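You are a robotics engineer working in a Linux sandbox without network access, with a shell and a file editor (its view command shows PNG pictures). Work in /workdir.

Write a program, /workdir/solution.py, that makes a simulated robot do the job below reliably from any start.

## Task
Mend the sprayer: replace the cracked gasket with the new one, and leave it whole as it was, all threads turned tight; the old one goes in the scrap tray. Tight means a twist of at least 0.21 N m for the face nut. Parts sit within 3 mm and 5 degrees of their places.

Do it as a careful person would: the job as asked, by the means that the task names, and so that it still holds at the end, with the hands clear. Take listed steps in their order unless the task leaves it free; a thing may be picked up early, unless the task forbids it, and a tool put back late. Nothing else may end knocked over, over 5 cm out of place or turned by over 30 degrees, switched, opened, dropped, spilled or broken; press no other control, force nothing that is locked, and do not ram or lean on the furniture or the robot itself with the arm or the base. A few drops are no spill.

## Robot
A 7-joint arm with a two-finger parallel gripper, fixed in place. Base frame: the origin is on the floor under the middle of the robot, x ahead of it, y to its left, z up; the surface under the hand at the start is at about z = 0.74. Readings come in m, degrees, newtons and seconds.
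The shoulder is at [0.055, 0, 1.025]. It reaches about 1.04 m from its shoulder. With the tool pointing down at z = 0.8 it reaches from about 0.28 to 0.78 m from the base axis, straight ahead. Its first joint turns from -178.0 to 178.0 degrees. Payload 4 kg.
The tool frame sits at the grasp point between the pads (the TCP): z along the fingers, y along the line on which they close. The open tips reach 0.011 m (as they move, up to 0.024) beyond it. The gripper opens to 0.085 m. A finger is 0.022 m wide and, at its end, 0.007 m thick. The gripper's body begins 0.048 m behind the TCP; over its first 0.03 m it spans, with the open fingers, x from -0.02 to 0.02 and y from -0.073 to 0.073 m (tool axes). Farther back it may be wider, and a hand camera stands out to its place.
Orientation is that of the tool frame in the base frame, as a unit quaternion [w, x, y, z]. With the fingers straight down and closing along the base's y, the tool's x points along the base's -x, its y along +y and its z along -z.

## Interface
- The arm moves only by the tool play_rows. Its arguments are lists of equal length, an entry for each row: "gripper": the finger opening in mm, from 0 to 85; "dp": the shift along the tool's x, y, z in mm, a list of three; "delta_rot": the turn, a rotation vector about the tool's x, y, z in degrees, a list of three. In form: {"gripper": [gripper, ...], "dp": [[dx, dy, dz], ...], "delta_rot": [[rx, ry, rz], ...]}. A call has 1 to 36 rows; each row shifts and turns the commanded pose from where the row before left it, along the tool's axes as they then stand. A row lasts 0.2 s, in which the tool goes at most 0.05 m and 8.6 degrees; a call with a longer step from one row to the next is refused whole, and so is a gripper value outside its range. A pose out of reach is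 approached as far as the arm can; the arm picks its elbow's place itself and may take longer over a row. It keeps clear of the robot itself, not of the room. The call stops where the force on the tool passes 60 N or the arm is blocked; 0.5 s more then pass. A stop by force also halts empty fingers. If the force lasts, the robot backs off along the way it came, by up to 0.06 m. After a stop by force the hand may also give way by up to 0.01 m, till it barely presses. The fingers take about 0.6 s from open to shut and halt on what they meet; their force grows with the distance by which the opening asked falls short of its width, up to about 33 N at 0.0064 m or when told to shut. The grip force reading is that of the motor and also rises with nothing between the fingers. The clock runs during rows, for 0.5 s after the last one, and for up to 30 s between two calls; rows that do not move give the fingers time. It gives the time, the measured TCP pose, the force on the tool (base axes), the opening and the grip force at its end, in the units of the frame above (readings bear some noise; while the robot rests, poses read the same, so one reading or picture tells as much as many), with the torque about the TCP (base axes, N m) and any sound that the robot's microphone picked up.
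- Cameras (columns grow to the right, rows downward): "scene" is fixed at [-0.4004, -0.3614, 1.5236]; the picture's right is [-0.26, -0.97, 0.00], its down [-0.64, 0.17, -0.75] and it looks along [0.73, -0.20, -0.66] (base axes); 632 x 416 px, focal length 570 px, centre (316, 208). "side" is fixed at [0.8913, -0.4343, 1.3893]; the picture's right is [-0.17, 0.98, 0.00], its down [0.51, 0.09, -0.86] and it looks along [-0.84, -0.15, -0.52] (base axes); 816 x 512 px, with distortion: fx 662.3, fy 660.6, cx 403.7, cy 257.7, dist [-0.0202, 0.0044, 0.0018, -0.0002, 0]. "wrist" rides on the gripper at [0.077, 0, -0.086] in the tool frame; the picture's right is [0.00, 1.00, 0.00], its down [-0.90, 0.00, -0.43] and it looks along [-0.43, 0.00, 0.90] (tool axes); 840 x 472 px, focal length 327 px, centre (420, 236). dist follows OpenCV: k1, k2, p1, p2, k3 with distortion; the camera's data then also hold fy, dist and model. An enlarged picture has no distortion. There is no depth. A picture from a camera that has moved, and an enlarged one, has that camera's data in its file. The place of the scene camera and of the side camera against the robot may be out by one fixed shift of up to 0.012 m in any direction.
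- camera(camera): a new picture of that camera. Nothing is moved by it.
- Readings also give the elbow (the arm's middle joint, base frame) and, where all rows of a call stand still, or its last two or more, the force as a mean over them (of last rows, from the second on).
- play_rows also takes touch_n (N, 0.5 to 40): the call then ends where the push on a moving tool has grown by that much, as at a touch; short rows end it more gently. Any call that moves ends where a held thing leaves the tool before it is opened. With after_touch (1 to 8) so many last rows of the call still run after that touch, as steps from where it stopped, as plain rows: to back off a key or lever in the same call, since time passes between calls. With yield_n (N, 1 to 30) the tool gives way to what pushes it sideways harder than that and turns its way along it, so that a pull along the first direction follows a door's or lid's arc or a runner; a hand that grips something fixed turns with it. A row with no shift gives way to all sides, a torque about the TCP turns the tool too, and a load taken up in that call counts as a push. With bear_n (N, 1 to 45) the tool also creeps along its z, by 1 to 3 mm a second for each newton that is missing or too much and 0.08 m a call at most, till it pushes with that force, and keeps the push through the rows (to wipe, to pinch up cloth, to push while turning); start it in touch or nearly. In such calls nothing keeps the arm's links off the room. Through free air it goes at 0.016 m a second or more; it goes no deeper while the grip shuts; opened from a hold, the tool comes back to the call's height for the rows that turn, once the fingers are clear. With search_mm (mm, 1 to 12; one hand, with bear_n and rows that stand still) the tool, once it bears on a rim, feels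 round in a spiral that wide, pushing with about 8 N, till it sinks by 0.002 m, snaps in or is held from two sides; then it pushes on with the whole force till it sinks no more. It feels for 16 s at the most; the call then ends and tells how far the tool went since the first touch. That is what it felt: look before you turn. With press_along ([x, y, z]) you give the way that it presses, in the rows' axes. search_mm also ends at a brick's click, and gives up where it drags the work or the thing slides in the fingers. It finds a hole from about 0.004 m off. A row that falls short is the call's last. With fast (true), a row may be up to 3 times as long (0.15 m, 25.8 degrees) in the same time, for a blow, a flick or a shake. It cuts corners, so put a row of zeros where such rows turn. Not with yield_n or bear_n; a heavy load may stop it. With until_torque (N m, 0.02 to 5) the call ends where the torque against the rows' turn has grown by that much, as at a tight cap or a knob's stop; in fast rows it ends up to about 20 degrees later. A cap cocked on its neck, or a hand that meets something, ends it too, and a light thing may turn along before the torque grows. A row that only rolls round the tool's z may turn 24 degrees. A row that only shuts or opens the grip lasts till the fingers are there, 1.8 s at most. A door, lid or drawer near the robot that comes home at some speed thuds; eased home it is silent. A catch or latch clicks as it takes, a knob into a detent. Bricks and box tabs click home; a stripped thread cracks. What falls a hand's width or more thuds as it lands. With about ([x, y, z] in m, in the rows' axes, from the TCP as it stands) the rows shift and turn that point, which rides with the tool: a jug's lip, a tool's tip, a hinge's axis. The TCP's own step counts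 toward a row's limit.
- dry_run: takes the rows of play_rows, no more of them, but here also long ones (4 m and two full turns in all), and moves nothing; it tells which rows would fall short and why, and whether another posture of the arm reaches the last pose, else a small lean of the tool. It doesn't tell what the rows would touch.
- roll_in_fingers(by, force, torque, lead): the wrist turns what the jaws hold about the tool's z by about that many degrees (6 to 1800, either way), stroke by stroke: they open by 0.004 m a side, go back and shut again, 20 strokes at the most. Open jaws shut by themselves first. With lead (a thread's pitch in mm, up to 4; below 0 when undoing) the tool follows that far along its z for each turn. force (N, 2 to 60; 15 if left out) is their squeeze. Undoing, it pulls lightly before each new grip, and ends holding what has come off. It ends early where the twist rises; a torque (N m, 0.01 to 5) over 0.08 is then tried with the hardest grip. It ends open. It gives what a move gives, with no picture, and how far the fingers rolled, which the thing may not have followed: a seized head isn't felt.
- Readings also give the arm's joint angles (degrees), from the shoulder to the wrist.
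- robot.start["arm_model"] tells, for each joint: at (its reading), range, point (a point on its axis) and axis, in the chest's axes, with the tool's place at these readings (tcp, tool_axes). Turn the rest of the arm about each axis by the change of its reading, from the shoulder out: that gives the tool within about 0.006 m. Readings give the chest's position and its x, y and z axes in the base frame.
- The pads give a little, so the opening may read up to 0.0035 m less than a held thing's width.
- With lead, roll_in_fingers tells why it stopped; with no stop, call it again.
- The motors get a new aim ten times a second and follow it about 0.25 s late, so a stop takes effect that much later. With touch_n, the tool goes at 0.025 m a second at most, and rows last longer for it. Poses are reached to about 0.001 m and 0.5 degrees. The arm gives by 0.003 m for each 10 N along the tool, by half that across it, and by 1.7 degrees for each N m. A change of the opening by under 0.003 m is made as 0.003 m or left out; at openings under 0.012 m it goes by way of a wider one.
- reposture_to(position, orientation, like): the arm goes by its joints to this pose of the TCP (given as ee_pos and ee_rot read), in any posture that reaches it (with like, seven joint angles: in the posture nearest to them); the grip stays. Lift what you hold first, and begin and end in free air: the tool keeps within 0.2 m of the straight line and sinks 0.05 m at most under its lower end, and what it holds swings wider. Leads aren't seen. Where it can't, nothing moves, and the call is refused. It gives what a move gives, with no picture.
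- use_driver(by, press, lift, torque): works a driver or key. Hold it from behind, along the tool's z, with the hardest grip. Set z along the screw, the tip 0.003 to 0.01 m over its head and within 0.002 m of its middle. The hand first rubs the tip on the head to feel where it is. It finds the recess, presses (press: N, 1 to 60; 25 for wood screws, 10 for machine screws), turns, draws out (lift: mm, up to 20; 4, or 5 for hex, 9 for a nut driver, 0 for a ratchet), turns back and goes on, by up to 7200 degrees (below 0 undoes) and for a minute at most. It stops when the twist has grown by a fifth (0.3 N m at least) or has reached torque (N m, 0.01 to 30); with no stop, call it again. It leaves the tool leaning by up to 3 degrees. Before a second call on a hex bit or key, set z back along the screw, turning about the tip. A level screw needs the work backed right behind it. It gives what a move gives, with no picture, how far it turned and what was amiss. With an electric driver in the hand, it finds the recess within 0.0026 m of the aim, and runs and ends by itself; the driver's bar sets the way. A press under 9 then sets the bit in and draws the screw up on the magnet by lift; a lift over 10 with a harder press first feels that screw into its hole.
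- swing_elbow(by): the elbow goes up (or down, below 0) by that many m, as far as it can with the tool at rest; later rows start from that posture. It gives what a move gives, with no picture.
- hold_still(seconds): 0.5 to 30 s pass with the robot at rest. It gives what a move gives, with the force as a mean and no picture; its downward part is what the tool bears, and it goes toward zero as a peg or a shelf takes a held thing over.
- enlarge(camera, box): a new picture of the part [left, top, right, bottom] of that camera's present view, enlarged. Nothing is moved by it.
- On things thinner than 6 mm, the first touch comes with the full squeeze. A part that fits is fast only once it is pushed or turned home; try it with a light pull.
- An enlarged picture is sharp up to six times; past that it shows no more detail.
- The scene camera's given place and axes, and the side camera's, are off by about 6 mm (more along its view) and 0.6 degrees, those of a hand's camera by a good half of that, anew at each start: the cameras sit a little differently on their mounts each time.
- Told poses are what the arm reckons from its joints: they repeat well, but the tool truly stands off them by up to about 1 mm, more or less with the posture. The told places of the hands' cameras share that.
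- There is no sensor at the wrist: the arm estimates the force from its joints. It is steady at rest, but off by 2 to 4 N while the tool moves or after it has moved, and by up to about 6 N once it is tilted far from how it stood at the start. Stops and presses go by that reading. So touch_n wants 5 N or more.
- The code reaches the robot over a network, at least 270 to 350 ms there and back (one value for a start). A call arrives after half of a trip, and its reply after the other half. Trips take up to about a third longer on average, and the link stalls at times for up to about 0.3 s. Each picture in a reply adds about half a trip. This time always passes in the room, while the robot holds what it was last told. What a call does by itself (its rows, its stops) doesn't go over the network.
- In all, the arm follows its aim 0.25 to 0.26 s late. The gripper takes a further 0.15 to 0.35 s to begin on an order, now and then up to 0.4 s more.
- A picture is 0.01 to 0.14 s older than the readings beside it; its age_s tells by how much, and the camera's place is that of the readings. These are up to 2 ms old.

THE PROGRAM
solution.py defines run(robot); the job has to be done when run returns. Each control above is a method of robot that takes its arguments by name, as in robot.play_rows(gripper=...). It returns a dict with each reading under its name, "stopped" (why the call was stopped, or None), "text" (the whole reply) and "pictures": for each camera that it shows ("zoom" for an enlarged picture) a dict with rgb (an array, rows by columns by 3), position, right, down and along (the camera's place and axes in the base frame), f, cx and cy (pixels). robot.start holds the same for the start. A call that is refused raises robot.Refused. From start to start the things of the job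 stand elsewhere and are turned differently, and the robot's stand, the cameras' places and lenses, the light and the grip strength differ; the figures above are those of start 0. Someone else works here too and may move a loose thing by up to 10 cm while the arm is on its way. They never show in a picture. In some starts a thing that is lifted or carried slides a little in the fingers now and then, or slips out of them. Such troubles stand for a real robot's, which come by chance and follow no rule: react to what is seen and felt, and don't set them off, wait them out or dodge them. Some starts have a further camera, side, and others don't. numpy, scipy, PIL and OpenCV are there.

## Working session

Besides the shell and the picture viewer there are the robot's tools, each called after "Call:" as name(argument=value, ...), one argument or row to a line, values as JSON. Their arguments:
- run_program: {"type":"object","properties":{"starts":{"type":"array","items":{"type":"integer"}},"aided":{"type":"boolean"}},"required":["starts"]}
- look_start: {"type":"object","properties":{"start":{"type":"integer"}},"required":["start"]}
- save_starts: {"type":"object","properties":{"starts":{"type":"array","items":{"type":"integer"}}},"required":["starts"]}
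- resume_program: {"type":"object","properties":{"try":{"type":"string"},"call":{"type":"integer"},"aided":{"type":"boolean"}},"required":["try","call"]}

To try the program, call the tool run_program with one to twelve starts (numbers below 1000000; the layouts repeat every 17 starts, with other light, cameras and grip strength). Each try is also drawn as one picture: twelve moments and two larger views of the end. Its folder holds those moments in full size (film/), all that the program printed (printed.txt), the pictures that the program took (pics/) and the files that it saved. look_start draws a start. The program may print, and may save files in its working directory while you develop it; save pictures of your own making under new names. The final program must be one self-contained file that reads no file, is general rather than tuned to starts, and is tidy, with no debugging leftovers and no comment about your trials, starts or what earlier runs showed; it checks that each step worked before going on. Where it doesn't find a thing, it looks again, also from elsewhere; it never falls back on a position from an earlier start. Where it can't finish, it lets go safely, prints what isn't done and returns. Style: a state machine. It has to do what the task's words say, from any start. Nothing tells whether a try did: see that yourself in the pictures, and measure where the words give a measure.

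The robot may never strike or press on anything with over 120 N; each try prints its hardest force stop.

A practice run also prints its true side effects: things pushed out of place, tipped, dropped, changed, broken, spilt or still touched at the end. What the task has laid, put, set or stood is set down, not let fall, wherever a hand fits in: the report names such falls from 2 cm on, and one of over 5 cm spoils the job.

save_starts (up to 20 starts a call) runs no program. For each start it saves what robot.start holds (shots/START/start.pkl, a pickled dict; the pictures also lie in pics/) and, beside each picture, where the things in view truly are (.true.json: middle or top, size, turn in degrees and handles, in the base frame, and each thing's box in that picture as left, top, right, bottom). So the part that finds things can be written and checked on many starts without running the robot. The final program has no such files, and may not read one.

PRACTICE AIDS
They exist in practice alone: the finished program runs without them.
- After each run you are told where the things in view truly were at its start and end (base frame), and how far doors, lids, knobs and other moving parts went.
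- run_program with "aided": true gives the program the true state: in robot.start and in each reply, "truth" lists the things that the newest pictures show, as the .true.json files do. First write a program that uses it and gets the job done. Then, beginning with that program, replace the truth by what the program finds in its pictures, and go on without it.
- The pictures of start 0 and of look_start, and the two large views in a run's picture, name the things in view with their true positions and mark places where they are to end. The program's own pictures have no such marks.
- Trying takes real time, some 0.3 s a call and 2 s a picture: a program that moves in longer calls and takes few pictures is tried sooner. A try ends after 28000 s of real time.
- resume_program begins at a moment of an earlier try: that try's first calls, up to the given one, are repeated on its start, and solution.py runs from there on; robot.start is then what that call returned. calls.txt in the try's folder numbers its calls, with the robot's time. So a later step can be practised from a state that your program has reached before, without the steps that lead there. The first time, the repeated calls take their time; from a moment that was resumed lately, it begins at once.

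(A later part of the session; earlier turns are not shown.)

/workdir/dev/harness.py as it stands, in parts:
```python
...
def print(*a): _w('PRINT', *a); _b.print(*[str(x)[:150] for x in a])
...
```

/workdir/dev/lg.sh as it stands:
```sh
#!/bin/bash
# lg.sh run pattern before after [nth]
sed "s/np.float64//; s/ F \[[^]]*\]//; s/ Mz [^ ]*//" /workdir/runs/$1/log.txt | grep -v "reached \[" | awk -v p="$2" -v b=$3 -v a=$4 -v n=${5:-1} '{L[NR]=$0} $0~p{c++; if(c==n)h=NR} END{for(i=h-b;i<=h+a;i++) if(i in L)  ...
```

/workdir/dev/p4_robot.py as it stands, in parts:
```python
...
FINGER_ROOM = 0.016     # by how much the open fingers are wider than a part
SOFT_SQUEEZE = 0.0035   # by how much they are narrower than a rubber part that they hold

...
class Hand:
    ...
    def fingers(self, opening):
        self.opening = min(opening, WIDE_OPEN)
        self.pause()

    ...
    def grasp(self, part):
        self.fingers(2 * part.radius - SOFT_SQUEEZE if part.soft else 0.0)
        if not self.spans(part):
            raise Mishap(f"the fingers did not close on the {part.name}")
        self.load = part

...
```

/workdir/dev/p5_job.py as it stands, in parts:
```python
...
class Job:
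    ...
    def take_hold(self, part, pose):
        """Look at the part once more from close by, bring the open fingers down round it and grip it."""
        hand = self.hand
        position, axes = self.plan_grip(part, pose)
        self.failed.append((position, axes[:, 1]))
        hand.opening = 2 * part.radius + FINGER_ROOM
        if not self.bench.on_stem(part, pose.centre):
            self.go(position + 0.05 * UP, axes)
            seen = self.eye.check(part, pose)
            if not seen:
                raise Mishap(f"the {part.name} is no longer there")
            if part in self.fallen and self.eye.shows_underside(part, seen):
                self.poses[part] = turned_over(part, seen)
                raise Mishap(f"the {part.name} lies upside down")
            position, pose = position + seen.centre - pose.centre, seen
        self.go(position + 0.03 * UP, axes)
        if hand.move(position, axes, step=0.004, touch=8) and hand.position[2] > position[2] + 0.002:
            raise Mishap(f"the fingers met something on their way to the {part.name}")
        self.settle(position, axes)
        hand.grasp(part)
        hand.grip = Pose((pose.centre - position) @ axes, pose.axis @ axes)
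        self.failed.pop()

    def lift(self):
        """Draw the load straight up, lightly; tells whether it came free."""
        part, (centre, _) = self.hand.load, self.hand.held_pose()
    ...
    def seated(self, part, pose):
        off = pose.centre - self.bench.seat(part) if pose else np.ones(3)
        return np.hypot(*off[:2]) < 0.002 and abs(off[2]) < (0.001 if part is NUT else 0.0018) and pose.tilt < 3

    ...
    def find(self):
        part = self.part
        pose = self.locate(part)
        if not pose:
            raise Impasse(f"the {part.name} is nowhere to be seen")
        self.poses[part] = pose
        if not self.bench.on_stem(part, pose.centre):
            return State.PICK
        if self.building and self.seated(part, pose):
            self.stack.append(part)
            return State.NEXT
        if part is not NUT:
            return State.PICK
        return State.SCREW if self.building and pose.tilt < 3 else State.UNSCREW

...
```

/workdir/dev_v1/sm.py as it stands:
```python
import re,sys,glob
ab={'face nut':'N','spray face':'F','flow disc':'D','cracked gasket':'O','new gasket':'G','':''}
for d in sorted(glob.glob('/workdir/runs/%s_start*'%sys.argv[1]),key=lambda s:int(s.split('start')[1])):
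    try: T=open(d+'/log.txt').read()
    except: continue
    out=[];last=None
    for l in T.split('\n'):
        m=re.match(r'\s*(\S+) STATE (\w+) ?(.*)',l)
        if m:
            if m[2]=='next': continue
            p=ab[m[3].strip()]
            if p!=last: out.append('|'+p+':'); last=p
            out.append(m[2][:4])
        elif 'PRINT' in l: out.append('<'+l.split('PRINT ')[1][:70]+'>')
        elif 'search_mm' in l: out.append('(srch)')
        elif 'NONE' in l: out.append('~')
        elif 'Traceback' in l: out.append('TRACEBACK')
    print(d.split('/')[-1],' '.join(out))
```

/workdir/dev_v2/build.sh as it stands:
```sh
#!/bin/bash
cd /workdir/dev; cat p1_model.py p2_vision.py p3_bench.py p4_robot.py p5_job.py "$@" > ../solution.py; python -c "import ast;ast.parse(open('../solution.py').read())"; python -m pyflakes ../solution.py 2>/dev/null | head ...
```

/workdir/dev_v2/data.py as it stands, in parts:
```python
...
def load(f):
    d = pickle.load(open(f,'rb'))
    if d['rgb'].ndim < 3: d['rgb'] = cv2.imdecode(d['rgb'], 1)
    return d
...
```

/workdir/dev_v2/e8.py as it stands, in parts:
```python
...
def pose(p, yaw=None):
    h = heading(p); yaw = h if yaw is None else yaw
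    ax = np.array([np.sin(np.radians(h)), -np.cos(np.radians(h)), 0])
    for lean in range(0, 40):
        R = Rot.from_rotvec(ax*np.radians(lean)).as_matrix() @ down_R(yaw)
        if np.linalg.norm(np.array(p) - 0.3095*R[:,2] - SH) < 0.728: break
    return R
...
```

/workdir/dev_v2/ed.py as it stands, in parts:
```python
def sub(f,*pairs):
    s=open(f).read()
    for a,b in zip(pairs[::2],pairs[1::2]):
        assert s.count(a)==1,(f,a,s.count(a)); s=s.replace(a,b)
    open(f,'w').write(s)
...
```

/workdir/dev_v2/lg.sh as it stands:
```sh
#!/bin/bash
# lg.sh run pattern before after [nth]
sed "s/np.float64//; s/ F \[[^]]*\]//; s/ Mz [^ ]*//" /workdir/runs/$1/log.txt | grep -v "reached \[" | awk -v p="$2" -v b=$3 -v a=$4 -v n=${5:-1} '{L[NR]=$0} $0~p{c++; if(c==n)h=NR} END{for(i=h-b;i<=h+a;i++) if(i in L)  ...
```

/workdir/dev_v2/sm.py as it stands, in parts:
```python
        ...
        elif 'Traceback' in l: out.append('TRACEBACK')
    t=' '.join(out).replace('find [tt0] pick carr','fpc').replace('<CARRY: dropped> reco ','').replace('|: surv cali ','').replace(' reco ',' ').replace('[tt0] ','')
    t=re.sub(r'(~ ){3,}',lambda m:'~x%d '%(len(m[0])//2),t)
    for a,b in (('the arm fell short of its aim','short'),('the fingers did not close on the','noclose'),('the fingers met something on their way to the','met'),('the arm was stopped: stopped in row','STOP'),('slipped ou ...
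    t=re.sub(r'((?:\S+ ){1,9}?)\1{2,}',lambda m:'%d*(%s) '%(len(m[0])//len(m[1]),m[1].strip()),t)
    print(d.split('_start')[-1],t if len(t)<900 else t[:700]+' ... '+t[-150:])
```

```bash
cd /workdir/dev; sed -i 's/t if len(t)<900 else t\[:700\]/t if len(t)<1300 else t[:1100]/' sm.py; sed -i "s/for a,b in ((/for a,b in (('<PARK: the face nut slipped out of the fingers>','SLIP'),(/" sm.py; python sm.py 030 | sed 's/<[A-Z]*: the SLIP>/SLIP/g; s/<PICK: the lies upside down>/UPS/g; s/<marks \([0-9.]*\) tt \([0-9]*\)>/m\1\/\2/g; s/pick carr/pc/g'
```

```text
21 |N: U U carr park |F: fpcp |D: fpcp |O: fpc scra <DROP out 13> SLIP find ~x14 pc scra |G: fpc fit <DROP back 24> SLIP find ~ pc fit find [tt12] pc fit find |D: fpc fit <DROP back 55> SLIP find ~x3 <rival> pick m0.00/0 UPS fpcp find [tt90] pc park SLIP find ~ pick m0.31/0 carr fit find |F: fpcf |N: fpc fit scre find tigh <0.68 N m> insp <DONE>
23 |N: U U carr park |F: fpcp |D: fpcp |O: fpc scra |G: fpcf |D: fpcf |F: fpcf |N: fpc fit scre find tigh <0.72 N m> insp <DONE>
24 |N: U U carr park <DROP out 20> SLIP find ~x38 pick m0.00/0 carr park |F: fpcp <DROP out 39> SLIP find ~ ~ pick m0.58/0 carr park |D: fpcp <DROP out 23> SLIP find ~ [tt180] ~x6 [tt180] <rival> ~x6 pick m0.00/180 UPS find [tt180] pc park park find [tt90] pc park |O: fpc scra <DROP out 35> SLIP find ~ ~ [tt35] ~x12 pc scra |G: fpc fit <DROP back 84> SLIP find ~ [tt14] pc ~ ~ park fpc fit SLIP find ~x3 [tt90] ~ ~ [tt90] pick <PICK: the hand cannot reach the's place> <Not done: the is not fitted; the is not fitted; t>
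25 |N: U U carr park |F: fpcp |D: fpcp |O: fpc scra |G: fpc fit <DROP back 43> SLIP find ~x4 pc fit find |D: fpc fit <DROP back 57> SLIP find ~ [tt180] <rival> ~x6 pick m0.00/180 UPS find [tt180] pc park ~x3 <PARK: the does not lie where it was put> find [tt90] pc park find pick m0.32/0 carr fit find |F: fpcf |N: fpc fit scre find tigh <0.68 N m> insp <DONE>
26 |N: U U carr park |F: fpcp |D: fpcp <DROP out 21> SLIP find ~ ~ <rival> ~x12 pick m0.32/0 carr park |O: fpc scra |G: fpc fit <DROP back 14> SLIP find ~ [tt180] pc fit find [tt180] |D: find pick m0.31/0 carr fit <DROP back 10> SLIP find ~x4 pick m0.00/0 UPS 3*(fpcp) find pick m0.31/0 carr fit find |F: fpcf |N: fpc fit <DROP back 3> SLIP find ~x3 3*([tt90] ~ ~) [tt90] pc park find pick m0.00/0 carr fit scre find tigh <0.52 N m> insp <DONE>
28 |N: 5*(U) carr park |F: fpcp <DROP out 92> SLIP find ~ ~ pick m0.67/0 carr park |D: fpcp <DROP out 4> SLIP find ~ ~ [tt180] ~x3 [tt180] <rival> ~x7 [tt180] <rival> ~x6 pick m0.00/180 UPS find [tt180] pc park park find [tt90] pc park |O: fpc scra |G: fpcf |D: find pick m0.31/0 carr fit find |F: find pick m0.66/0 carr fit find |N: fpc fit scre find tigh <0.55 N m> insp <DONE>
29 |N: 3*(U) carr park <DROP out 25> SLIP find ~x4 [tt24] ~x8 [tt24] ~ [tt24] pick m0.00/24 carr park |F: fpcp <DROP out 51> SLIP find ~ ~ pick m0.64/0 carr park |D: fpcp <DROP out 4> SLIP find ~ ~ <rival> ~x6 pick m0.31/0 carr park |O: fpc scra |G: fpcf |D: find pick m0.32/0 carr fit <DROP back 35> SLIP find ~ [tt180] pick m0.00/180 UPS find [tt180] pc park find [tt90] pc park find pick m0.31/0 carr fit find |F: find pick m0.63/0 carr fit (srch) find |N: find pick m0.00/0 carr fit <DROP back 26> SLIP find ~x7 pick m0.00/0 carr fit scre find tigh <0.55 N m> insp <DONE>
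30 |N: U U carr park |F: fpcp |D: fpcp |O: fpc scra |G: fpc fit <DROP back 25> SLIP find ~ ~ [tt166] pick SLIP find [tt166] pick <PICK: met> find [tt166] pc park SLIP find [tt165] pick <PICK: met> find [tt165] pc fit (srch) find [tt180] |D: fpcf |F: fpc fit SLIP find pick m0.60/0 carr fit <DROP back 33> SLIP find ~x3 3*([tt90] ~ ~) [tt90] pc park find pick m0.59/0 carr fit find |N: fpc fit <DROP back 36> SLIP find ~ ~ [tt157] ~x13 [tt157] ~x10 [tt157] ~x13 [tt157] ~x24 [tt157] ~x5 [tt157] ~x4 [tt157] ~x10 [tt157] ~x8 pick m0.44/157 UPS find [tt157] pc park find [tt180] pc ~ ~ park find [tt90] pc ~ ~ park find pick m0.00/0 carr fit SLIP find pick m0.00/0 SLIP find pick m0.00/0 carr fit scre find tigh <0.68 N m> insp <DONE>
```

```bash
cd /workdir/dev; for r in 24 30; do grep -n -B4 "slipped" ../runs/030_start$r/log.txt | grep -v "reached\|STATE" | sed 's/ F \[[^]]*\]//; s/ Mz [^ ]*//; s/; the commanded.*//' | cut -c1-175 | awk '/DROP/{skip=3} skip>0{skip--;next} {print}' | grep -B2 "slipped" | grep -v "^--"; echo; done
```

```text
612-  772.8    #320 play 6  [-1.3, -499.6, 925.9] j7 11.2 gap 49.5 3.7 
613-  775.5    #321 play 10  [198.9, -615.3, 923.6] j7 6.5 gap 48.5 0.1 stopped in row 10: the held thing left the tool
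614:  775.5 PRINT FIT: the new gasket slipped out of the fingers

256-  456.0    #146 play 3  [733.7, 72.1, 782.3] j7 -26.3 gap 49.7 3.5 
257-  458.0    #147 play 6 {'touch_n': 12} [732.2, 74.1, 798.1] j7 -26.1 gap 48.9 0.0 
258:  458.0 PRINT PICK: the new gasket slipped out of the fingers
303-  504.0       fit new gasket ok e0.74 c0.93 t16.0 [742.8, 77.1, 773.2] err [-0.2, 0.1, -3.8] tt 165 tool [-9.0, 1.5, 23.6]  0.5s
305-  507.3    #174 play 6  [736.8, 78.4, 924.5] j7 90.5 gap 48.4 0.1 
306:  507.3 PRINT PARK: the new gasket slipped out of the fingers
442-  643.9       fit spray face ok e0.99 c0.99 t0.2 [584.4, 152.6, 771.2] err [-0.6, 1.6, -0.8] tt 0 tool [-0.6, -0.1, 14.6]  0.1s
444-  645.9    #252 play 6  [584.4, 151.7, 849.5] j7 3.9 gap 17.9 2.9 stopped in row 3: the held thing left the tool
445:  645.9 PRINT FIT: the spray face slipped out of the fingers
970- 1157.5       fit face nut ok e0.99 c1.00 t0.4 [488.7, 311.3, 772.3] err [-1.3, 1.3, -0.7] tt 1 tool [0.2, -0.1, 19.7]  0.1s
972- 1159.6    #516 play 6  [488.5, 310.4, 880.4] j7 -6.7 gap 0.0 31.3 stopped in row 5: the held thing left the tool
973: 1159.6 PRINT FIT: the face nut slipped out of the fingers
996- 1180.9    #530 play 3  [491.9, 309.6, 766.3] j7 -8.3 gap 27.6 38.1 
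997- 1183.1    #531 play 6 {'touch_n': 12} [491.4, 309.9, 791.3] j7 -8.0 gap 0.0 28.9 stopped in row 6: the held thing left the tool
998: 1183.1 PRINT PICK: the face nut slipped out of the fingers
```

```bash
cd /workdir/dev; python - <<'E'
import glob,pickle
for r in ('030_start30','030_start24','027_start23'):
    last={}
    for f in sorted(glob.glob('/workdir/runs/%s/v*.pkl'%r)):
        d=pickle.load(open(f,'rb'))
        for t in d.get('truth') or []:
            if t['name'] in('scrap tray','gasket peg'):
                c=tuple(t['centre'][:2])
                if t['name'] not in last or max(abs(a-b) for a,b in zip(c,last[t['name']][0]))>0.0015: print(r,last.get(t['name'],(0,''))[1],f[-8:],t['name'],c,t.get('yaw'))
                last[t['name']]=c,f[-8:]
E
```

```text
030_start30  v002.pkl scrap tray (0.759, 0.052) -95.0
030_start30  v005.pkl gasket peg (0.76, -0.1) -100.0
030_start30 v144.pkl v152.pkl scrap tray (0.763, 0.057) -95.0
030_start30 v170.pkl v173.pkl scrap tray (0.77, 0.066) -86.0
030_start30 v173.pkl v179.pkl scrap tray (0.771, 0.062) -85.0
030_start30 v184.pkl v193.pkl scrap tray (0.769, 0.063) -85.0
030_start24  v002.pkl gasket peg (0.13, -0.492) 176.0
030_start24  v002.pkl scrap tray (-0.019, -0.642) -173.0
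030_start24 v294.pkl v298.pkl gasket peg (0.125, -0.495) 176.0
027_start23  v002.pkl gasket peg (0.032, -0.564) -163.0
027_start23  v005.pkl scrap tray (0.07, -0.695) 180.0
027_start23 v082.pkl v106.pkl scrap tray (0.062, -0.706) 175.0
```

```bash
cd /workdir/dev; for r in 21 23 25 28 29; do awk '/STATE carry (new|cracked)/{print prev; f=1; next} f&&/fit /{print; f=0} {prev=$0}' ../runs/030_start$r/log.txt | sed 's/.*gap/gap/; s/.*fit \([a-z]*\) gasket/   \1/; s/\[[^]]*\] err/err/' | paste - - | cut -c1-150; done; ./lg.sh 030_start24 "slipped out" 22 0 6 | cut -c1-170
```

```text
gap 51.5 11.7 	   cracked ok e0.90 c1.00 t0.2 err [0.1, 0.5, -0.2] tt 0 tool [0.4, -0.1, 17.1] seat [0.1, 0.1, 47.8] 0.1s
gap 50.4 4.3 	   cracked ok e0.98 c1.00 t0.9 err [1.4, 1.8, -1.8] tt 0 tool [-0.9, -0.0, 19.5]  0.1s
gap 51.8 12.5 	   new ok e0.90 c1.00 t0.3 err [0.3, 0.9, 0.4] tt 0 tool [0.9, -0.1, 18.3]  0.1s
gap 50.0 6.6 	   new ok e0.90 c0.99 t1.1 err [-1.5, 1.3, -2.0] tt 0 tool [-1.7, 0.0, 20.6]  0.1s
gap 51.8 13.3 	   new ok e0.90 c1.00 t10.7 err [0.1, 0.4, -0.7] tt 11 tool [-2.8, -0.1, 17.7] seat [1.1, -3.0, 47.4] 0.1s
gap 51.2 9.5 	   cracked ok e0.94 c1.00 t0.3 err [0.4, -0.5, -0.4] tt 0 tool [-0.2, 0.2, 17.7] seat [-0.1, 0.9, 47.2] 0.1s
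gap 50.8 6.4 	   new ok e0.94 c1.00 t0.9 err [-0.2, -0.1, -0.7] tt 1 tool [-0.3, 0.2, 17.3]  0.1s
gap 51.5 11.3 	   cracked ok e0.93 c1.00 t0.1 err [0.7, 0.6, -0.9] tt 0 tool [-0.4, -0.0, 18.4] seat [0.3, 0.3, 46.5] 0.1s
gap 51.5 9.2 	   new ok e0.91 c1.00 t1.3 err [0.1, 0.5, -0.4] tt 1 tool [0.1, 0.0, 17.9]  0.1s
gap 49.7 2.1 	   new ok e0.96 c1.00 t0.7 err [0.9, 1.3, -1.1] tt 0 tool [-1.0, -0.0, 19.6]  0.1s
gap 51.4 13.0 	   cracked ok e0.89 c1.00 t0.4 err [-1.4, -0.8, -1.3] tt 0 tool [-0.2, -0.1, 17.8] seat [0.3, 0.6, 46.7] 0.1s
gap 50.7 13.2 	   new ok e0.96 c1.00 t0.9 err [-0.9, -0.5, -0.7] tt 1 tool [-0.9, -0.1, 18.4]  0.1s
gap 51.2 10.5 	   cracked ok e0.92 c1.00 t0.5 err [-0.6, -1.0, 0.0] tt 0 tool [0.4, 0.1, 17.4] seat [0.2, -0.1, 48.1] 0.1s
gap 52.0 14.3 	   new ok e0.87 c1.00 t0.8 err [-1.2, -0.7, -0.1] tt 1 tool [-0.1, 0.1, 18.1]  0.3s
STATE next new gasket
STATE find new gasket
#308 play 3  [-2.1, -499.1, 924.8] j7 10.9 gap 85.1 0.1 
#309 camera 
#310 enlarge [369, 125, 472, 227]
fit new gasket ok e1.00 c1.00 t0.6 [-1.9, -498.9, 743.5] err [0.1, 1.1, -0.5] tt 0   0.1s
STATE pick new gasket
#311 play 3 {'touch_n': 15} [-1.5, -500.2, 811.4] j7 14.4 gap 68.3 0.1 
#312 enlarge [339, 157, 504, 323]
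fit new gasket ok e0.99 c1.00 t0.4 [-2.1, -499.4, 743.2] err [-0.1, 0.6, -0.8] tt 0   0.1s
#313 play 1 {'touch_n': 15} [-1.3, -500.6, 791.4] j7 14.0 gap 68.3 0.2 
#314 play 8 {'touch_n': 8} [-2.3, -499.5, 761.4] j7 15.7 gap 68.3 0.1 
#315 enlarge [290, 203, 551, 464]
#316 play 1  [-2.5, -500.0, 761.7] j7 15.7 gap 68.3 0.1 
#317 play 3  [-1.5, -500.5, 761.8] j7 15.5 gap 50.2 5.6 
#318 play 6 {'touch_n': 12} [-1.8, -500.4, 786.8] j7 14.9 gap 50.2 5.3 
STATE carry new gasket
#319 enlarge [307, 186, 534, 413]
fit new gasket ok e0.93 c1.00 t0.9 [-2.1, -498.4, 767.2] err [-0.1, 1.6, -1.8] tt 0 tool [-0.8, 0.2, 19.2]  0.1s
STATE fit new gasket
#320 play 6  [-1.3, -499.6, 925.9] j7 11.2 gap 49.5 3.7 
#321 play 10  [198.9, -615.3, 923.6] j7 6.5 gap 48.5 0.1 stopped in row 10: the held thing left the tool; the commanded pose is now the measured one
PRINT FIT: the new gasket slipped out of the fingers
```

```bash
cd /workdir/dev; python - <<'E'
from ed import sub, between
sub('p4_robot.py',
'SOFT_SQUEEZE = 0.0035   # by how much they are narrower than a rubber part that they hold','SOFT_SQUEEZE = 0.0055   # by how much they are narrower than a rubber ring that gives',
'''        self.fingers(2 * part.radius - SOFT_SQUEEZE if part.soft else 0.0)
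''','''        """Shut on a part; ease off if it is of rubber and squashes."""
        self.fingers(0.0)
        if part.soft and self.gap < 2 * part.radius - 0.004:
            self.fingers(2 * part.radius - SOFT_SQUEEZE)
''')
sub('p5_job.py',
'''        self.failed.pop()
''','''        self.failed.pop()
        if pose.tilt < 45:
            self.fallen.discard(part)
''',
'''        if self.building and self.seated(part, pose):''','''        if self.building and self.seated(part, pose) and part not in self.fallen:''')
E
./build.sh harness.py drop.py
```

```text
1478 ../solution.py
```

Call:
run_program(
  starts=[31,32,33,34,35,36,37,38,39,40,41,42],
  aided=true,
)

```text
start 31: the program ran to its end; ended at 1531 s after 627 calls; force stops 0; side effects: sp face was dropped, not set down; sp nut was dropped, not set down; picture: runs/031_start31/film.png
truly, at the start (base frame, m): new gasket middle [0.022, -0.484, 0.76], turned 165.0 degrees; flow disc middle [0.2, -0.615, 0.852], turned -180.0 degrees; spray face middle [0.2, -0.615, 0.864], turned -180.0 degrees; face nut middle [0.2, -0.615, 0.878], turned -180.0 degrees; cracked gasket middle [0.2, -0.615, 0.844], turned -180.0 degrees; scrap top [0.049, -0.699, 0.744], turned -154.0 degrees; gasket peg middle [0.022, -0.484, 0.753], turned 165.0 degrees
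truly, at the end (base frame, m): new gasket middle [0.2, -0.615, 0.844], turned -179.0 degrees; flow disc middle [0.2, -0.616, 0.852], turned 55.0 degrees; spray face middle [0.2, -0.614, 0.864], turned 147.0 degrees; face nut middle [0.2, -0.615, 0.878], turned 152.0 degrees; cracked gasket middle [0.05, -0.7, 0.748], turned 166.0 degrees; scrap top [0.049, -0.7, 0.744], turned -154.0 degrees; scrap tray middle [0.049, -0.7, 0.752], turned -154.0 degrees; leaflet middle [0.092, -0.928, 0.873], turned 180.0 degrees; gasket peg middle [0.021, -0.484, 0.753], turned 165.0 degrees
Done: the sprayer is mended.

start 32: the program ran to its end; ended at 1390 s after 564 calls; force stops 0; side effects: none; picture: runs/031_start32/film.png
truly, at the start (base frame, m): new gasket middle [0.036, -0.489, 0.76], turned 175.0 degrees; flow disc middle [0.2, -0.615, 0.852], turned -180.0 degrees; spray face middle [0.2, -0.615, 0.864], turned -180.0 degrees; face nut middle [0.2, -0.615, 0.878], turned -180.0 degrees; cracked gasket middle [0.2, -0.615, 0.844], turned -180.0 degrees; scrap top [0.043, -0.611, 0.744], turned -179.0 degrees
truly, at the end (base frame, m): new gasket middle [0.2, -0.615, 0.844], turned -175.0 degrees; flow disc middle [0.201, -0.615, 0.852], turned 0.0 degrees; spray face middle [0.199, -0.615, 0.864], turned 115.0 degrees; face nut middle [0.2, -0.615, 0.878], turned -12.0 degrees; cracked gasket middle [0.043, -0.614, 0.748], turned 14.0 degrees; scrap top [0.042, -0.611, 0.744], turned -179.0 degrees; scrap tray middle [0.042, -0.611, 0.752], turned -179.0 degrees; gasket peg middle [0.036, -0.489, 0.753], turned 175.0 degrees; leaflet middle [0.093, -0.886, 0.873], turned -176.0 degrees
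Done: the sprayer is mended.

start 33: the program ran to its end; ended at 1540 s after 598 calls; force stops 0; side effects: none; picture: runs/031_start33/film.png
truly, at the start (base frame, m): new gasket middle [0.19, -0.532, 0.76], turned -157.0 degrees; flow disc middle [0.3, -0.615, 0.852], turned -180.0 degrees; spray face middle [0.3, -0.615, 0.864], turned -180.0 degrees; face nut middle [0.3, -0.615, 0.878], turned -180.0 degrees; cracked gasket middle [0.3, -0.615, 0.844], turned -180.0 degrees; scrap top [0.047, -0.713, 0.744], turned -160.0 degrees; gasket peg middle [0.19, -0.532, 0.753], turned -157.0 degrees
truly, at the end (base frame, m): new gasket middle [0.3, -0.614, 0.844], turned -144.0 degrees; flow disc middle [0.3, -0.616, 0.852], turned 83.0 degrees; spray face middle [0.301, -0.615, 0.864], turned -25.0 degrees; face nut middle [0.3, -0.615, 0.878], turned 8.0 degrees; cracked gasket middle [0.047, -0.713, 0.748], turned 158.0 degrees; scrap top [0.047, -0.713, 0.744], turned -160.0 degrees; scrap tray middle [0.047, -0.713, 0.752], turned -160.0 degrees; gasket peg middle [0.19, -0.532, 0.753], turned -156.0 degrees; leaflet middle [0.397, -0.866, 0.873], turned 171.0 degrees
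Done: the sprayer is mended.

start 34: the program ran to its end; ended at 1434 s after 601 calls; force stops 0; side effects: sp nut was dropped, not set down; sp face was dropped, not set down; picture: runs/031_start34/film.png
truly, at the start (base frame, m): new gasket middle [0.174, -0.493, 0.76], turned -171.0 degrees; flow disc middle [0.3, -0.615, 0.852], turned -180.0 degrees; spray face middle [0.3, -0.615, 0.864], turned -180.0 degrees; face nut middle [0.3, -0.615, 0.878], turned -180.0 degrees; cracked gasket middle [0.3, -0.615, 0.844], turned -180.0 degrees; scrap top [0.08, -0.679, 0.744], turned 171.0 degrees; gasket peg middle [0.174, -0.493, 0.753], turned -171.0 degrees
truly, at the end (base frame, m): new gasket middle [0.3, -0.615, 0.844], turned -163.0 degrees; flow disc middle [0.3, -0.615, 0.852], turned -141.0 degrees; spray face middle [0.3, -0.616, 0.864], turned 157.0 degrees; face nut middle [0.3, -0.615, 0.878], turned -122.0 degrees; cracked gasket middle [0.073, -0.683, 0.748], turned -17.0 degrees; scrap top [0.073, -0.68, 0.744], turned 172.0 degrees; scrap tray middle [0.073, -0.68, 0.752], turned 172.0 degrees; leaflet middle [0.249, -0.9, 0.873], turned 179.0 degrees; gasket peg middle [0.174, -0.493, 0.753], turned -171.0 degrees
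Done: the sprayer is mended.

start 35: the program ran to its end; ended at 1349 s after 534 calls; force stops 0; side effects: none; picture: runs/031_start35/film.png
truly, at the start (base frame, m): new gasket middle [0.096, -0.495, 0.76], turned 157.0 degrees; flow disc middle [0.3, -0.615, 0.852], turned -180.0 degrees; spray face middle [0.3, -0.615, 0.864], turned -180.0 degrees; face nut middle [0.3, -0.615, 0.878], turned -180.0 degrees; cracked gasket middle [0.3, -0.615, 0.844], turned -180.0 degrees; scrap top [0.058, -0.707, 0.744], turned -163.0 degrees; gasket peg middle [0.096, -0.495, 0.753], turned 157.0 degrees
truly, at the end (base frame, m): new gasket middle [0.299, -0.615, 0.844], turned 65.0 degrees; flow disc middle [0.3, -0.616, 0.852], turned 65.0 degrees; spray face middle [0.301, -0.615, 0.864], turned -176.0 degrees; face nut middle [0.3, -0.615, 0.878], turned -174.0 degrees; cracked gasket middle [0.056, -0.707, 0.748], turned 158.0 degrees; scrap top [0.057, -0.708, 0.744], turned -163.0 degrees; scrap tray middle [0.057, -0.708, 0.752], turned -163.0 degrees; gasket peg middle [0.096, -0.495, 0.753], turned 157.0 degrees; leaflet middle [0.272, -0.935, 0.873], turned 177.0 degrees
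Done: the sprayer is mended.

start 36: the program ran to its end; ended at 1016 s after 361 calls; force stops 0; side effects: none; picture: runs/031_start36/film.png
truly, at the start (base frame, m): new gasket middle [0.043, -0.556, 0.76], turned 168.0 degrees; flow disc middle [0.25, -0.615, 0.852], turned -180.0 degrees; spray face middle [0.25, -0.615, 0.864], turned -180.0 degrees; face nut middle [0.25, -0.615, 0.878], turned -180.0 degrees; cracked gasket middle [0.25, -0.615, 0.844], turned -180.0 degrees; scrap top [0.015, -0.722, 0.744], turned 175.0 degrees; gasket peg middle [0.043, -0.556, 0.753], turned 168.0 degrees
truly, at the end (base frame, m): 
Done: the sprayer is mended.

start 37: the program ran to its end; ended at 922 s after 333 calls; force stops 0; side effects: none; picture: runs/031_start37/film.png
truly, at the start (base frame, m): new gasket middle [0.267, -0.503, 0.76], turned -176.0 degrees; flow disc middle [0.35, -0.615, 0.852], turned -180.0 degrees; spray face middle [0.35, -0.615, 0.864], turned -180.0 degrees; face nut middle [0.35, -0.615, 0.878], turned -180.0 degrees; cracked gasket middle [0.35, -0.615, 0.844], turned -180.0 degrees; scrap top [0.179, -0.649, 0.744], turned 163.0 degrees
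truly, at the end (base frame, m): new gasket middle [0.351, -0.615, 0.844], turned -173.0 degrees; flow disc middle [0.35, -0.615, 0.852], turned -177.0 degrees; spray face middle [0.35, -0.615, 0.864], turned -176.0 degrees; face nut middle [0.35, -0.615, 0.878], turned 147.0 degrees; cracked gasket middle [0.169, -0.647, 0.748], turned -49.0 degrees; scrap top [0.172, -0.645, 0.744], turned 164.0 degrees; scrap tray middle [0.172, -0.645, 0.752], turned 164.0 degrees; leaflet middle [0.273, -0.883, 0.873], turned -175.0 degrees; gasket peg middle [0.268, -0.502, 0.753], turned -176.0 degrees
Done: the sprayer is mended.

start 38: the program ran to its end; ended at 1266 s after 513 calls; force stops 0; side effects: sp face was dropped, not set down; sp nut was dropped, not set down; picture: runs/031_start38/film.png
truly, at the start (base frame, m): new gasket middle [0.186, -0.565, 0.76], turned 160.0 degrees; flow disc middle [0.35, -0.615, 0.852], turned -180.0 degrees; spray face middle [0.35, -0.615, 0.864], turned -180.0 degrees; face nut middle [0.35, -0.615, 0.878], turned -180.0 degrees; cracked gasket middle [0.35, -0.615, 0.844], turned -180.0 degrees; scrap top [0.081, -0.702, 0.744], turned -178.0 degrees; gasket peg middle [0.186, -0.565, 0.753], turned 160.0 degrees
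truly, at the end (base frame, m): new gasket middle [0.349, -0.615, 0.844], turned 171.0 degrees; flow disc middle [0.35, -0.616, 0.852], turned -175.0 degrees; spray face middle [0.35, -0.615, 0.864], turned 68.0 degrees; face nut middle [0.35, -0.615, 0.878], turned 146.0 degrees; cracked gasket middle [0.079, -0.703, 0.748], turned 157.0 degrees; scrap top [0.082, -0.703, 0.744], turned -178.0 degrees; scrap tray middle [0.082, -0.703, 0.752], turned -178.0 degrees; leaflet middle [0.247, -0.901, 0.873], turned 176.0 degrees; gasket peg middle [0.186, -0.564, 0.753], turned 160.0 degrees
Done: the sprayer is mended.

start 39: the program ran to its end; ended at 1425 s after 596 calls; force stops 0; side effects: none; picture: runs/031_start39/film.png
truly, at the start (base frame, m): new gasket middle [0.323, -0.481, 0.76], turned -115.0 degrees; flow disc middle [0.505, -0.506, 0.852], turned -135.0 degrees; spray face middle [0.505, -0.506, 0.864], turned -135.0 degrees; face nut middle [0.505, -0.506, 0.878], turned -135.0 degrees; cracked gasket middle [0.505, -0.506, 0.844], turned -135.0 degrees; scrap top [0.366, -0.69, 0.744], turned -109.0 degrees
truly, at the end (base frame, m): new gasket middle [0.506, -0.505, 0.844], turned -94.0 degrees; flow disc middle [0.506, -0.506, 0.852], turned -170.0 degrees; spray face middle [0.506, -0.505, 0.864], turned 161.0 degrees; face nut middle [0.505, -0.506, 0.878], turned -96.0 degrees; cracked gasket middle [0.372, -0.699, 0.748], turned 129.0 degrees; scrap top [0.371, -0.695, 0.744], turned -110.0 degrees; scrap tray middle [0.371, -0.695, 0.752], turned -110.0 degrees; leaflet middle [0.598, -0.788, 0.873], turned -136.0 degrees; gasket peg middle [0.323, -0.481, 0.753], turned -115.0 degrees
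Done: the sprayer is mended.

start 40: the program ran to its end; ended at 1148 s after 435 calls; force stops 0; side effects: none; picture: runs/031_start40/film.png
truly, at the start (base frame, m): new gasket middle [0.032, -0.564, 0.76], turned -163.0 degrees; flow disc middle [0.3, -0.615, 0.852], turned -180.0 degrees; spray face middle [0.3, -0.615, 0.864], turned -180.0 degrees; face nut middle [0.3, -0.615, 0.878], turned -180.0 degrees; cracked gasket middle [0.3, -0.615, 0.844], turned -180.0 degrees; scrap top [0.07, -0.695, 0.744], turned 180.0 degrees
truly, at the end (base frame, m): 
Done: the sprayer is mended.

start 41: the program ran to its end; ended at 1212 s after 500 calls; force stops 0; side effects: none; picture: runs/031_start41/film.png
truly, at the start (base frame, m): new gasket middle [0.13, -0.492, 0.76], turned 176.0 degrees; flow disc middle [0.2, -0.615, 0.852], turned -180.0 degrees; spray face middle [0.2, -0.615, 0.864], turned -180.0 degrees; face nut middle [0.2, -0.615, 0.878], turned -180.0 degrees; cracked gasket middle [0.2, -0.615, 0.844], turned -180.0 degrees; scrap top [-0.019, -0.642, 0.744], turned -173.0 degrees; gasket peg middle [0.13, -0.492, 0.753], turned 176.0 degrees
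truly, at the end (base frame, m): new gasket middle [0.2, -0.615, 0.844], turned 178.0 degrees; flow disc middle [0.2, -0.616, 0.852], turned -72.0 degrees; spray face middle [0.2, -0.616, 0.864], turned -124.0 degrees; face nut middle [0.2, -0.615, 0.878], turned -3.0 degrees; cracked gasket middle [-0.022, -0.65, 0.748], turned -85.0 degrees; scrap top [-0.021, -0.643, 0.744], turned -173.0 degrees; scrap tray middle [-0.021, -0.643, 0.752], turned -173.0 degrees; leaflet middle [0.111, -0.903, 0.873], turned -178.0 degrees; gasket peg middle [0.13, -0.492, 0.753], turned 176.0 degrees
Done: the sprayer is mended.

start 42: the program ran to its end; ended at 1211 s after 477 calls; force stops 3, the hardest at 60 N; side effects: none; picture: runs/031_start42/film.png
truly, at the start (base frame, m): new gasket middle [0.121, -0.527, 0.76], turned -165.0 degrees; flow disc middle [0.3, -0.615, 0.852], turned -180.0 degrees; spray face middle [0.3, -0.615, 0.864], turned -180.0 degrees; face nut middle [0.3, -0.615, 0.878], turned -180.0 degrees; cracked gasket middle [0.3, -0.615, 0.844], turned -180.0 degrees; scrap top [0.034, -0.69, 0.744], turned 164.0 degrees; gasket peg middle [0.121, -0.527, 0.753], turned -165.0 degrees
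truly, at the end (base frame, m): new gasket middle [0.3, -0.615, 0.844], turned 50.0 degrees; flow disc middle [0.299, -0.615, 0.852], turned 180.0 degrees; spray face middle [0.3, -0.616, 0.864], turned -145.0 degrees; face nut middle [0.3, -0.615, 0.878], turned 154.0 degrees; cracked gasket middle [0.036, -0.692, 0.748], turned 163.0 degrees; scrap top [0.036, -0.69, 0.744], turned 163.0 degrees; scrap tray middle [0.036, -0.69, 0.752], turned 163.0 degrees; gasket peg middle [0.121, -0.527, 0.753], turned -165.0 degrees; leaflet middle [0.424, -0.81, 0.873], turned -171.0 degrees
Done: the sprayer is mended.
```

```bash
cd /workdir/dev; cat > smm.sh <<'E'
#!/bin/bash
python /workdir/dev/sm.py $1 | sed 's/<[A-Z]*: the SLIP>/SLIP/g; s/<PICK: the lies upside down>/UPS/g; s/<marks \([0-9.]*\) tt \([0-9]*\)>/m\1\/\2/g; s/pick carr/pc/g; s/ SLIP find/ S/g; s/<DROP \(out\|back\) \([0-9]*\)>/D\1\2/g; s/ ~x[0-9]*//g; s/ ~//g; s/ <rival>//g; s/pick m[0-9.]*\/0 carr/pc/g; s/\(\[tt[0-9]*\] \)\1*/\1/g'
E
chmod +x smm.sh; ./smm.sh 031
```

```text
31 |N: U U carr park Dout53 S pc park |F: fpcp Dout26 S [tt165] pick m0.13/165 UPS find [tt165] pc park find [tt180] pick <PICK: the gone> find [tt180] pick m0.04/180 UPS find [tt180] pc park find [tt90] pc park |D: fpcp Dout3 S [tt180] pick m0.00/180 UPS find [tt180] pc park find [tt90] pc park |O: fpc scra |G: fpcf |D: find pc fit Dback59 S pick m0.00/0 UPS fpcp find [tt90] pc park find pc fit find |F: find pc fit Dback37 S pc fit find |N: fpc fit scre find tigh <0.48 N m> insp <DONE>
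32 |N: U U carr park |F: fpcp Dout59 S [tt166] pick m0.16/166 UPS find [tt166] pc park find [tt180] pick <PICK: the gone> find [tt180] pick m0.02/180 UPS find [tt180] pc 3*(park) find [tt90] pc park |D: fpcp |O: fpc scra Dout43 S pick <PICK: met> fpcp fpc scra |G: fpc fit Dback103 S pc fit (srch) find |D: fpc fit Dback42 S [tt180] pick m0.00/180 UPS find [tt180] pc park find [tt90] pc park find pc fit (srch) find |F: find pc fit find |N: fpc fit scre find tigh <0.64 N m> insp <DONE>
33 |N: U U carr park Dout120 S pick m0.48/0 UPS fpc park SLIP fpcp S pc park |F: fpcp Dout34 S [tt180] pick m0.03/180 UPS find [tt180] pc park find [tt90] pc park |D: fpcp Dout1 S pick m0.00/0 UPS fpcp find [tt90] pc park |O: fpc scra |G: fpc fit Dback55 S [tt152] pc fit (srch) find [tt180] |D: find pc fit find |F: find pick m0.66/0 S pc fit find |N: fpcp park fpc fit scre find tigh <0.66 N m> insp <DONE>
34 |N: U find [tt90] pc park [tt90] find [tt90] pc park |F: fpcp |D: fpcp Dout27 S [tt180] pick m0.00/180 UPS find [tt180] pc park <PARK: the does not lie where it was put> find [tt90] pc park |O: fpc scra Dout8 S [tt136] pc park find [tt180] pc scra |G: fpcf |D: find pc fit find |F: fpc fit Dback14 S pick m0.01/0 UPS fpcp find [tt90] pc park find pc fit find |N: fpc fit Dback35 S pc [tt1] park fpc fit scre find tigh <0.70 N m> insp <DONE>
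35 |N: U find pc park |F: fpcp Dout25 S [tt9] pick m0.92/9 carr park |D: fpcp Dout20 S pc park |O: fpc scra |G: fpc fit Dback128 S [tt180] pc fit (srch) find [tt180] |D: fpcf |F: fpc fit S pc fit (srch) find |N: fpc fit S [tt180] pick m0.49/180 UPS find [tt180] pc park find [tt90] pc park find pc fit Dback30 S pc fit scre find tigh <0.57 N m> insp <DONE>
36 |N: U U carr park |F: fpcp park |D: fpcp |O: fpc scra Dout57 S [tt168] pc scra |G: fpcf |D: fpcf |F: fpc fit Dback10 S [tt27] pick m0.50/27 carr park find [tt27] pc fit find [tt27] |N: fpc fit scre find tigh <0.69 N m> insp <DONE>
37 |N: 3*(U) carr park |F: fpcp |D: fpcp |O: fpc scra Dout45 S [tt143] pick <PICK: noclose> find [tt145] pc scra |G: fpcf |D: fpcf |F: fpcf |N: fpc fit scre find tigh <0.62 N m> insp <DONE>
38 |N: U U carr park |F: fpcp Dout3 S [tt180] pick m0.00/180 UPS find [tt180] pc park find [tt90] pc park |D: fpcp Dout109 S pc park |O: fpc scra |G: fpcf |D: fpc fit Dback5 S pick m0.31/0 <PICK: met> find pc fit find |F: find pc fit Dback9 S [tt180] pick m0.05/180 UPS find [tt180] pc park find [tt90] pc park find pc fit find |N: fpc fit Dback53 S pc fit scre find tigh <0.60 N m> insp <DONE>
39 |N: U carr park |F: fpcp Dout39 S pc park |D: fpcp Dout10 S pc park |O: fpc scra Dout22 S pick <PICK: met> fpc scra |G: fpc fit Dback20 S [tt12] pc fit (srch) find |D: fpc fit Dback24 S [tt180] pick m0.00/180 UPS find [tt180] pc park find [tt90] pick <PICK: the gone> find [tt90] pc park find pc fit find |F: find pick <PICK: met> find pc fit Dback15 S [tt167] pick m0.00/167 UPS find [tt167] pc park find [tt180] pc park find [tt90] pc park find pc fit (srch) find |N: fpc fit (srch) scre find tigh <0.66 N m> insp <DONE>
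40 |N: U U carr park |F: fpcp Dout7 S [tt90] pc park park |D: fpcp |O: fpc scra Dout21 S [tt180] pc scra |G: fpc fit Dback262 S pc park fpc fit (srch) find |D: find pick <PICK: noclose> find pc fit find |F: find pc fit find |N: fpc fit Dback20 S pc fit scre find tigh <0.68 N m> insp <DONE>
41 |N: U U carr park |F: fpcp Dout69 S pc park |D: fpcp |O: fpc scra Dout5 S [tt40] pc scra |G: fpcf |D: fpc fit Dback41 S [tt180] pick m0.00/180 UPS find [tt180] pc park [tt90] find [tt90] pc park find pc fit find |F: fpc fit Dback43 S [tt180] pick m0.01/180 UPS find [tt180] pc park find [tt90] pc park find pc fit find |N: fpc fit scre find tigh <0.71 N m> insp <DONE>
42 |N: U U carr park |F: fpcp Dout9 S pc park |D: fpcp |O: fpc scra Dout186 S pc scra |G: fpc fit Dback48 S pc fit find |D: fpc fit (srch) find |F: fpcf |N: find pick <PICK: noclose> find 3*(pick m0.00/0 <PICK: met> find) pc park S pc fit scre find tigh <0.66 N m> insp <DONE>
```

```bash
cd /workdir/dev; export W=260; ./lg.sh 031_start34 "STATE unscrew" 0 22 | grep -v "camera\|enlarge\|NONE"; echo;  ./lg.sh 031_start35 "STATE unscrew" 0 22 | grep -v "camera\|enlarge\|NONE"
```

```text
STATE unscrew face nut
#26 play 1  [299.5, -614.8, 928.5] j7 -1.6 gap 46.5 0.1 
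#27 play 8 {'touch_n': 8} [299.9, -614.9, 897.8] j7 -1.8 gap 46.5 0.1 
#29 play 1  [299.6, -615.1, 897.7] j7 -2.4 gap 46.5 0.1 
#30 play 3  [300.0, -614.9, 897.5] j7 -2.4 gap 28.0 39.9 
#31 roll 0 {'by': -1080, 'lead': (-1.25), 'force': 30, 'torque': 1.0} [299.8, -614.5, 900.6] j7 161.6 gap 42.0 0.0 fingers rolled: -890.0 / strokes: 6
#32 roll 0 {'by': -1080, 'lead': (-1.25), 'force': 30, 'torque': 1.0} [299.8, -614.6, 903.5] j7 163.2 gap 42.0 0.1 fingers rolled: -720.0 / strokes: 5
#33 roll 0 {'by': -1080, 'lead': (-1.25), 'force': 30, 'torque': 1.0} [299.6, -614.4, 910.1] j7 164.1 gap 27.6 39.5 fingers rolled: -720.0 / strokes: 5 / stopped: it has come off its thread and is still held
#34 play 6 {'touch_n': 12} [296.6, -604.6, 906.9] j7 145.1 gap 27.6 39.8 stopped in row 5: TOUCH
#35 play 3  [296.2, -605.2, 907.3] j7 145.2 gap 44.1 0.1 heard: thud
STATE find face nut
#36 play 3  [295.9, -605.0, 965.2] j7 128.2 gap 85.1 0.0 
#37 play 23  [299.9, -615.0, 963.6] j7 3.6 gap 85.1 0.0 
#38 play 1  [300.1, -615.1, 927.3] j7 4.8 gap 85.1 0.4 
#40 play 1  [299.5, -614.8, 924.9] j7 4.3 gap 85.1 0.0 

STATE unscrew face nut
#26 play 1  [300.4, -614.9, 928.2] j7 -0.6 gap 46.4 0.1 
#27 play 8 {'touch_n': 8} [298.3, -616.1, 898.1] j7 -0.5 gap 46.4 0.1 
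#29 play 1  [299.7, -615.8, 898.2] j7 -0.6 gap 46.4 0.1 
#30 play 3  [299.8, -616.4, 898.2] j7 -0.5 gap 27.6 39.7 
#31 roll 0 {'by': -1080, 'lead': (-1.25), 'force': 30, 'torque': 1.0} [299.4, -616.1, 902.0] j7 162.1 gap 42.0 0.0 fingers rolled: -890.0 / strokes: 6
#32 roll 0 {'by': -1080, 'lead': (-1.25), 'force': 30, 'torque': 1.0} [299.2, -615.7, 904.4] j7 163.2 gap 42.0 0.1 fingers rolled: -720.0 / strokes: 5
#33 roll 0 {'by': -1080, 'lead': (-1.25), 'force': 30, 'torque': 1.0} [298.4, -614.6, 911.8] j7 164.2 gap 27.6 39.9 fingers rolled: -720.0 / strokes: 5 / stopped: it has come off its thread and is still held
#34 play 6 {'touch_n': 12} [294.6, -605.7, 907.8] j7 146.9 gap 27.6 40.3 stopped in row 5: TOUCH
#35 play 3  [295.0, -605.8, 908.1] j7 147.0 gap 44.0 0.1 heard: thud
STATE find face nut
#36 play 3  [294.5, -605.4, 965.5] j7 130.6 gap 85.2 0.2 
#37 play 23  [299.8, -615.5, 964.3] j7 3.4 gap 85.2 0.1 
#38 play 1  [299.5, -616.9, 925.9] j7 4.2 gap 85.2 0.0 
#40 play 1  [299.9, -615.6, 924.5] j7 4.6 gap 85.2 0.1 
fit face nut ok e0.98 c0.99 t0.2 [422.0, -574.7, 747.0] err [-0.0, -2.7, 0.0] tt 0   0.2s
```

```bash
cd /workdir/dev; export W=190; ./lg.sh 031_start42 "did not close" 18 40 | grep -v "camera\|enlarge"; grep -n "passed 60\|force on the tool pas\|blocked" ../runs/031_start42/log.txt | cut -c1-260
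```

```text
fit spray face ok e0.92 c0.99 t0.6 [299.8, -614.4, 861.8] err [0.8, 0.6, -2.2] tt 0  seat [-0.8, 0.2, -0.8] 0.1s
STATE next spray face
STATE find face nut
#270 play 1  [299.9, -614.4, 924.2] j7 4.7 gap 85.1 0.0 
#271 play 4  [261.8, -478.1, 923.6] j7 6.7 gap 85.1 0.1 
fit face nut ok e0.96 c0.50 t0.1 [262.6, -479.3, 746.6] err [0.6, 0.7, -0.4] tt 0   0.1s
STATE pick face nut
#274 play 3 {'touch_n': 15} [261.6, -478.7, 816.8] j7 9.0 gap 46.5 0.0 
fit face nut ok e0.98 c1.00 t0.3 [262.7, -479.3, 746.1] err [0.7, 0.7, -0.9] tt 0   0.1s
#276 play 1 {'touch_n': 15} [262.2, -478.8, 795.0] j7 8.4 gap 46.5 0.0 
#277 play 8 {'touch_n': 8} [262.5, -478.6, 766.7] j7 9.7 gap 46.5 0.0 
#279 play 1  [261.2, -479.3, 766.6] j7 9.9 gap 46.5 0.0 
#280 play 3  [261.3, -479.2, 766.5] j7 9.6 gap 0.0 34.8 
PRINT PICK: the fingers did not close on the face nut
STATE recover face nut
#281 play 3  [261.3, -479.2, 766.5] j7 9.6 gap 46.5 0.1 
#282 play 4  [261.6, -479.5, 924.7] j7 7.1 gap 46.5 0.0 
#283 swin 0 {'by': 0.3} [261.5, -479.5, 924.6] j7 7.1 gap 46.5 0.0 out of reach, approached as far as the arm can: row 1
STATE find face nut
#284 play 1  [261.5, -478.5, 923.6] j7 7.1 gap 85.1 0.0 
fit face nut NONE e0.00 c0.13 t0.1 [273.1, -489.3, 750.6] err [3.1, 48.7, 3.6] tt 0   0.1s
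#287 play 1  [262.1, -479.4, 923.7] j7 7.1 gap 85.1 0.1 
fit face nut ok e0.92 c1.00 t1.0 [270.9, -537.1, 747.2] err [0.9, 0.9, 0.2] tt 0   0.2s
fit face nut NONE e0.20 c0.43 t9.3 [66.1, -633.9, 766.9] err [-203.9, -95.9, 19.9] tt 0   0.4s
fit face nut NONE e0.35 c0.28 t32.3 [59.4, -628.0, 760.2] err [-210.6, -90.0, 13.2] tt 0   0.8s
fit face nut NONE e0.31 c0.52 t92.4 [47.7, -651.0, 743.0] err [-222.3, -113.0, -4.0] tt 0   0.9s
fit face nut NONE e0.03 c0.31 t0.0 [285.6, -481.9, 939.9] err [15.6, 56.1, 192.9] tt 0   0.4s
fit face nut NONE e0.76 c0.00 t34.6 [242.9, -191.9, 748.4] err [-27.1, 346.1, 1.4] tt 0   0.7s
fit face nut NONE e0.03 c0.23 t90.1 [283.9, -500.1, 950.3] err [13.9, 37.9, 203.3] tt 0   0.8s
STATE pick face nut
#292 play 2  [268.6, -533.1, 923.4] j7 8.8 gap 46.5 0.1 
#293 play 3 {'touch_n': 15} [268.2, -532.8, 818.7] j7 11.7 gap 46.5 0.2 
fit face nut ok e0.95 c1.00 t0.4 [270.9, -537.2, 746.1] err [0.9, 0.8, -0.9] tt 0   0.1s
PRINT marks 0.00 tt 0
#296 play 1 {'touch_n': 15} [268.6, -533.2, 797.0] j7 11.7 gap 46.5 0.0 
#297 play 8 {'touch_n': 8} [268.8, -535.0, 773.5] j7 12.5 gap 46.5 0.1 stops so far: 1, the hardest at 60 N / stopped in row 8: the force on the tool passed its limit at 60 N (the reading
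PRINT PICK: the fingers met something on their way to the face nut
STATE recover face nut
#298 play 3  [268.8, -534.9, 773.2] j7 12.5 gap 46.5 0.0 stops so far: 1, the hardest at 60 N
#299 play 4  [268.5, -536.1, 923.0] j7 9.1 gap 46.5 0.1 stops so far: 1, the hardest at 60 N
#300 swin 0 {'by': 0.3} [268.6, -536.0, 923.1] j7 9.0 gap 46.5 0.1 out of reach, approached as far as the arm can: row 1 / stops so far: 1, the hardest at 60 N
STATE find face nut
#301 play 2  [271.3, -536.8, 924.3] j7 7.0 gap 85.1 0.0 stops so far: 1, the hardest at 60 N
fit face nut ok e0.97 c0.50 t0.2 [270.7, -537.2, 746.8] err [0.7, 0.8, -0.2] tt 0   0.2s
542:  717.5    #297 play 8 {'touch_n': 8} [268.8, -535.0, 773.5] j7 12.5 F [0.2, 2.0, 1.6] Mz 0.11 gap 46.5 0.1 stops so far: 1, the hardest at 60 N / stopped in row 8: the force on the tool passed its limit at 60 N (the readings are from after the stop); the 
562:  736.8    #308 play 8 {'touch_n': 8} [270.0, -532.0, 774.5] j7 12.7 F [1.4, 3.4, 0.9] Mz -0.01 gap 46.5 0.5 stops so far: 2, the hardest at 60 N / stopped in row 8: the force on the tool passed its limit at 60 N (the readings are from after the stop); the
582:  754.9    #319 play 8 {'touch_n': 8} [270.4, -536.9, 772.7] j7 12.6 F [0.2, 0.7, 0.3] Mz 0.1 gap 46.5 0.0 stops so far: 3, the hardest at 60 N / stopped in row 8: the force on the tool passed its limit at 60 N (the readings are from after the stop); the c
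```

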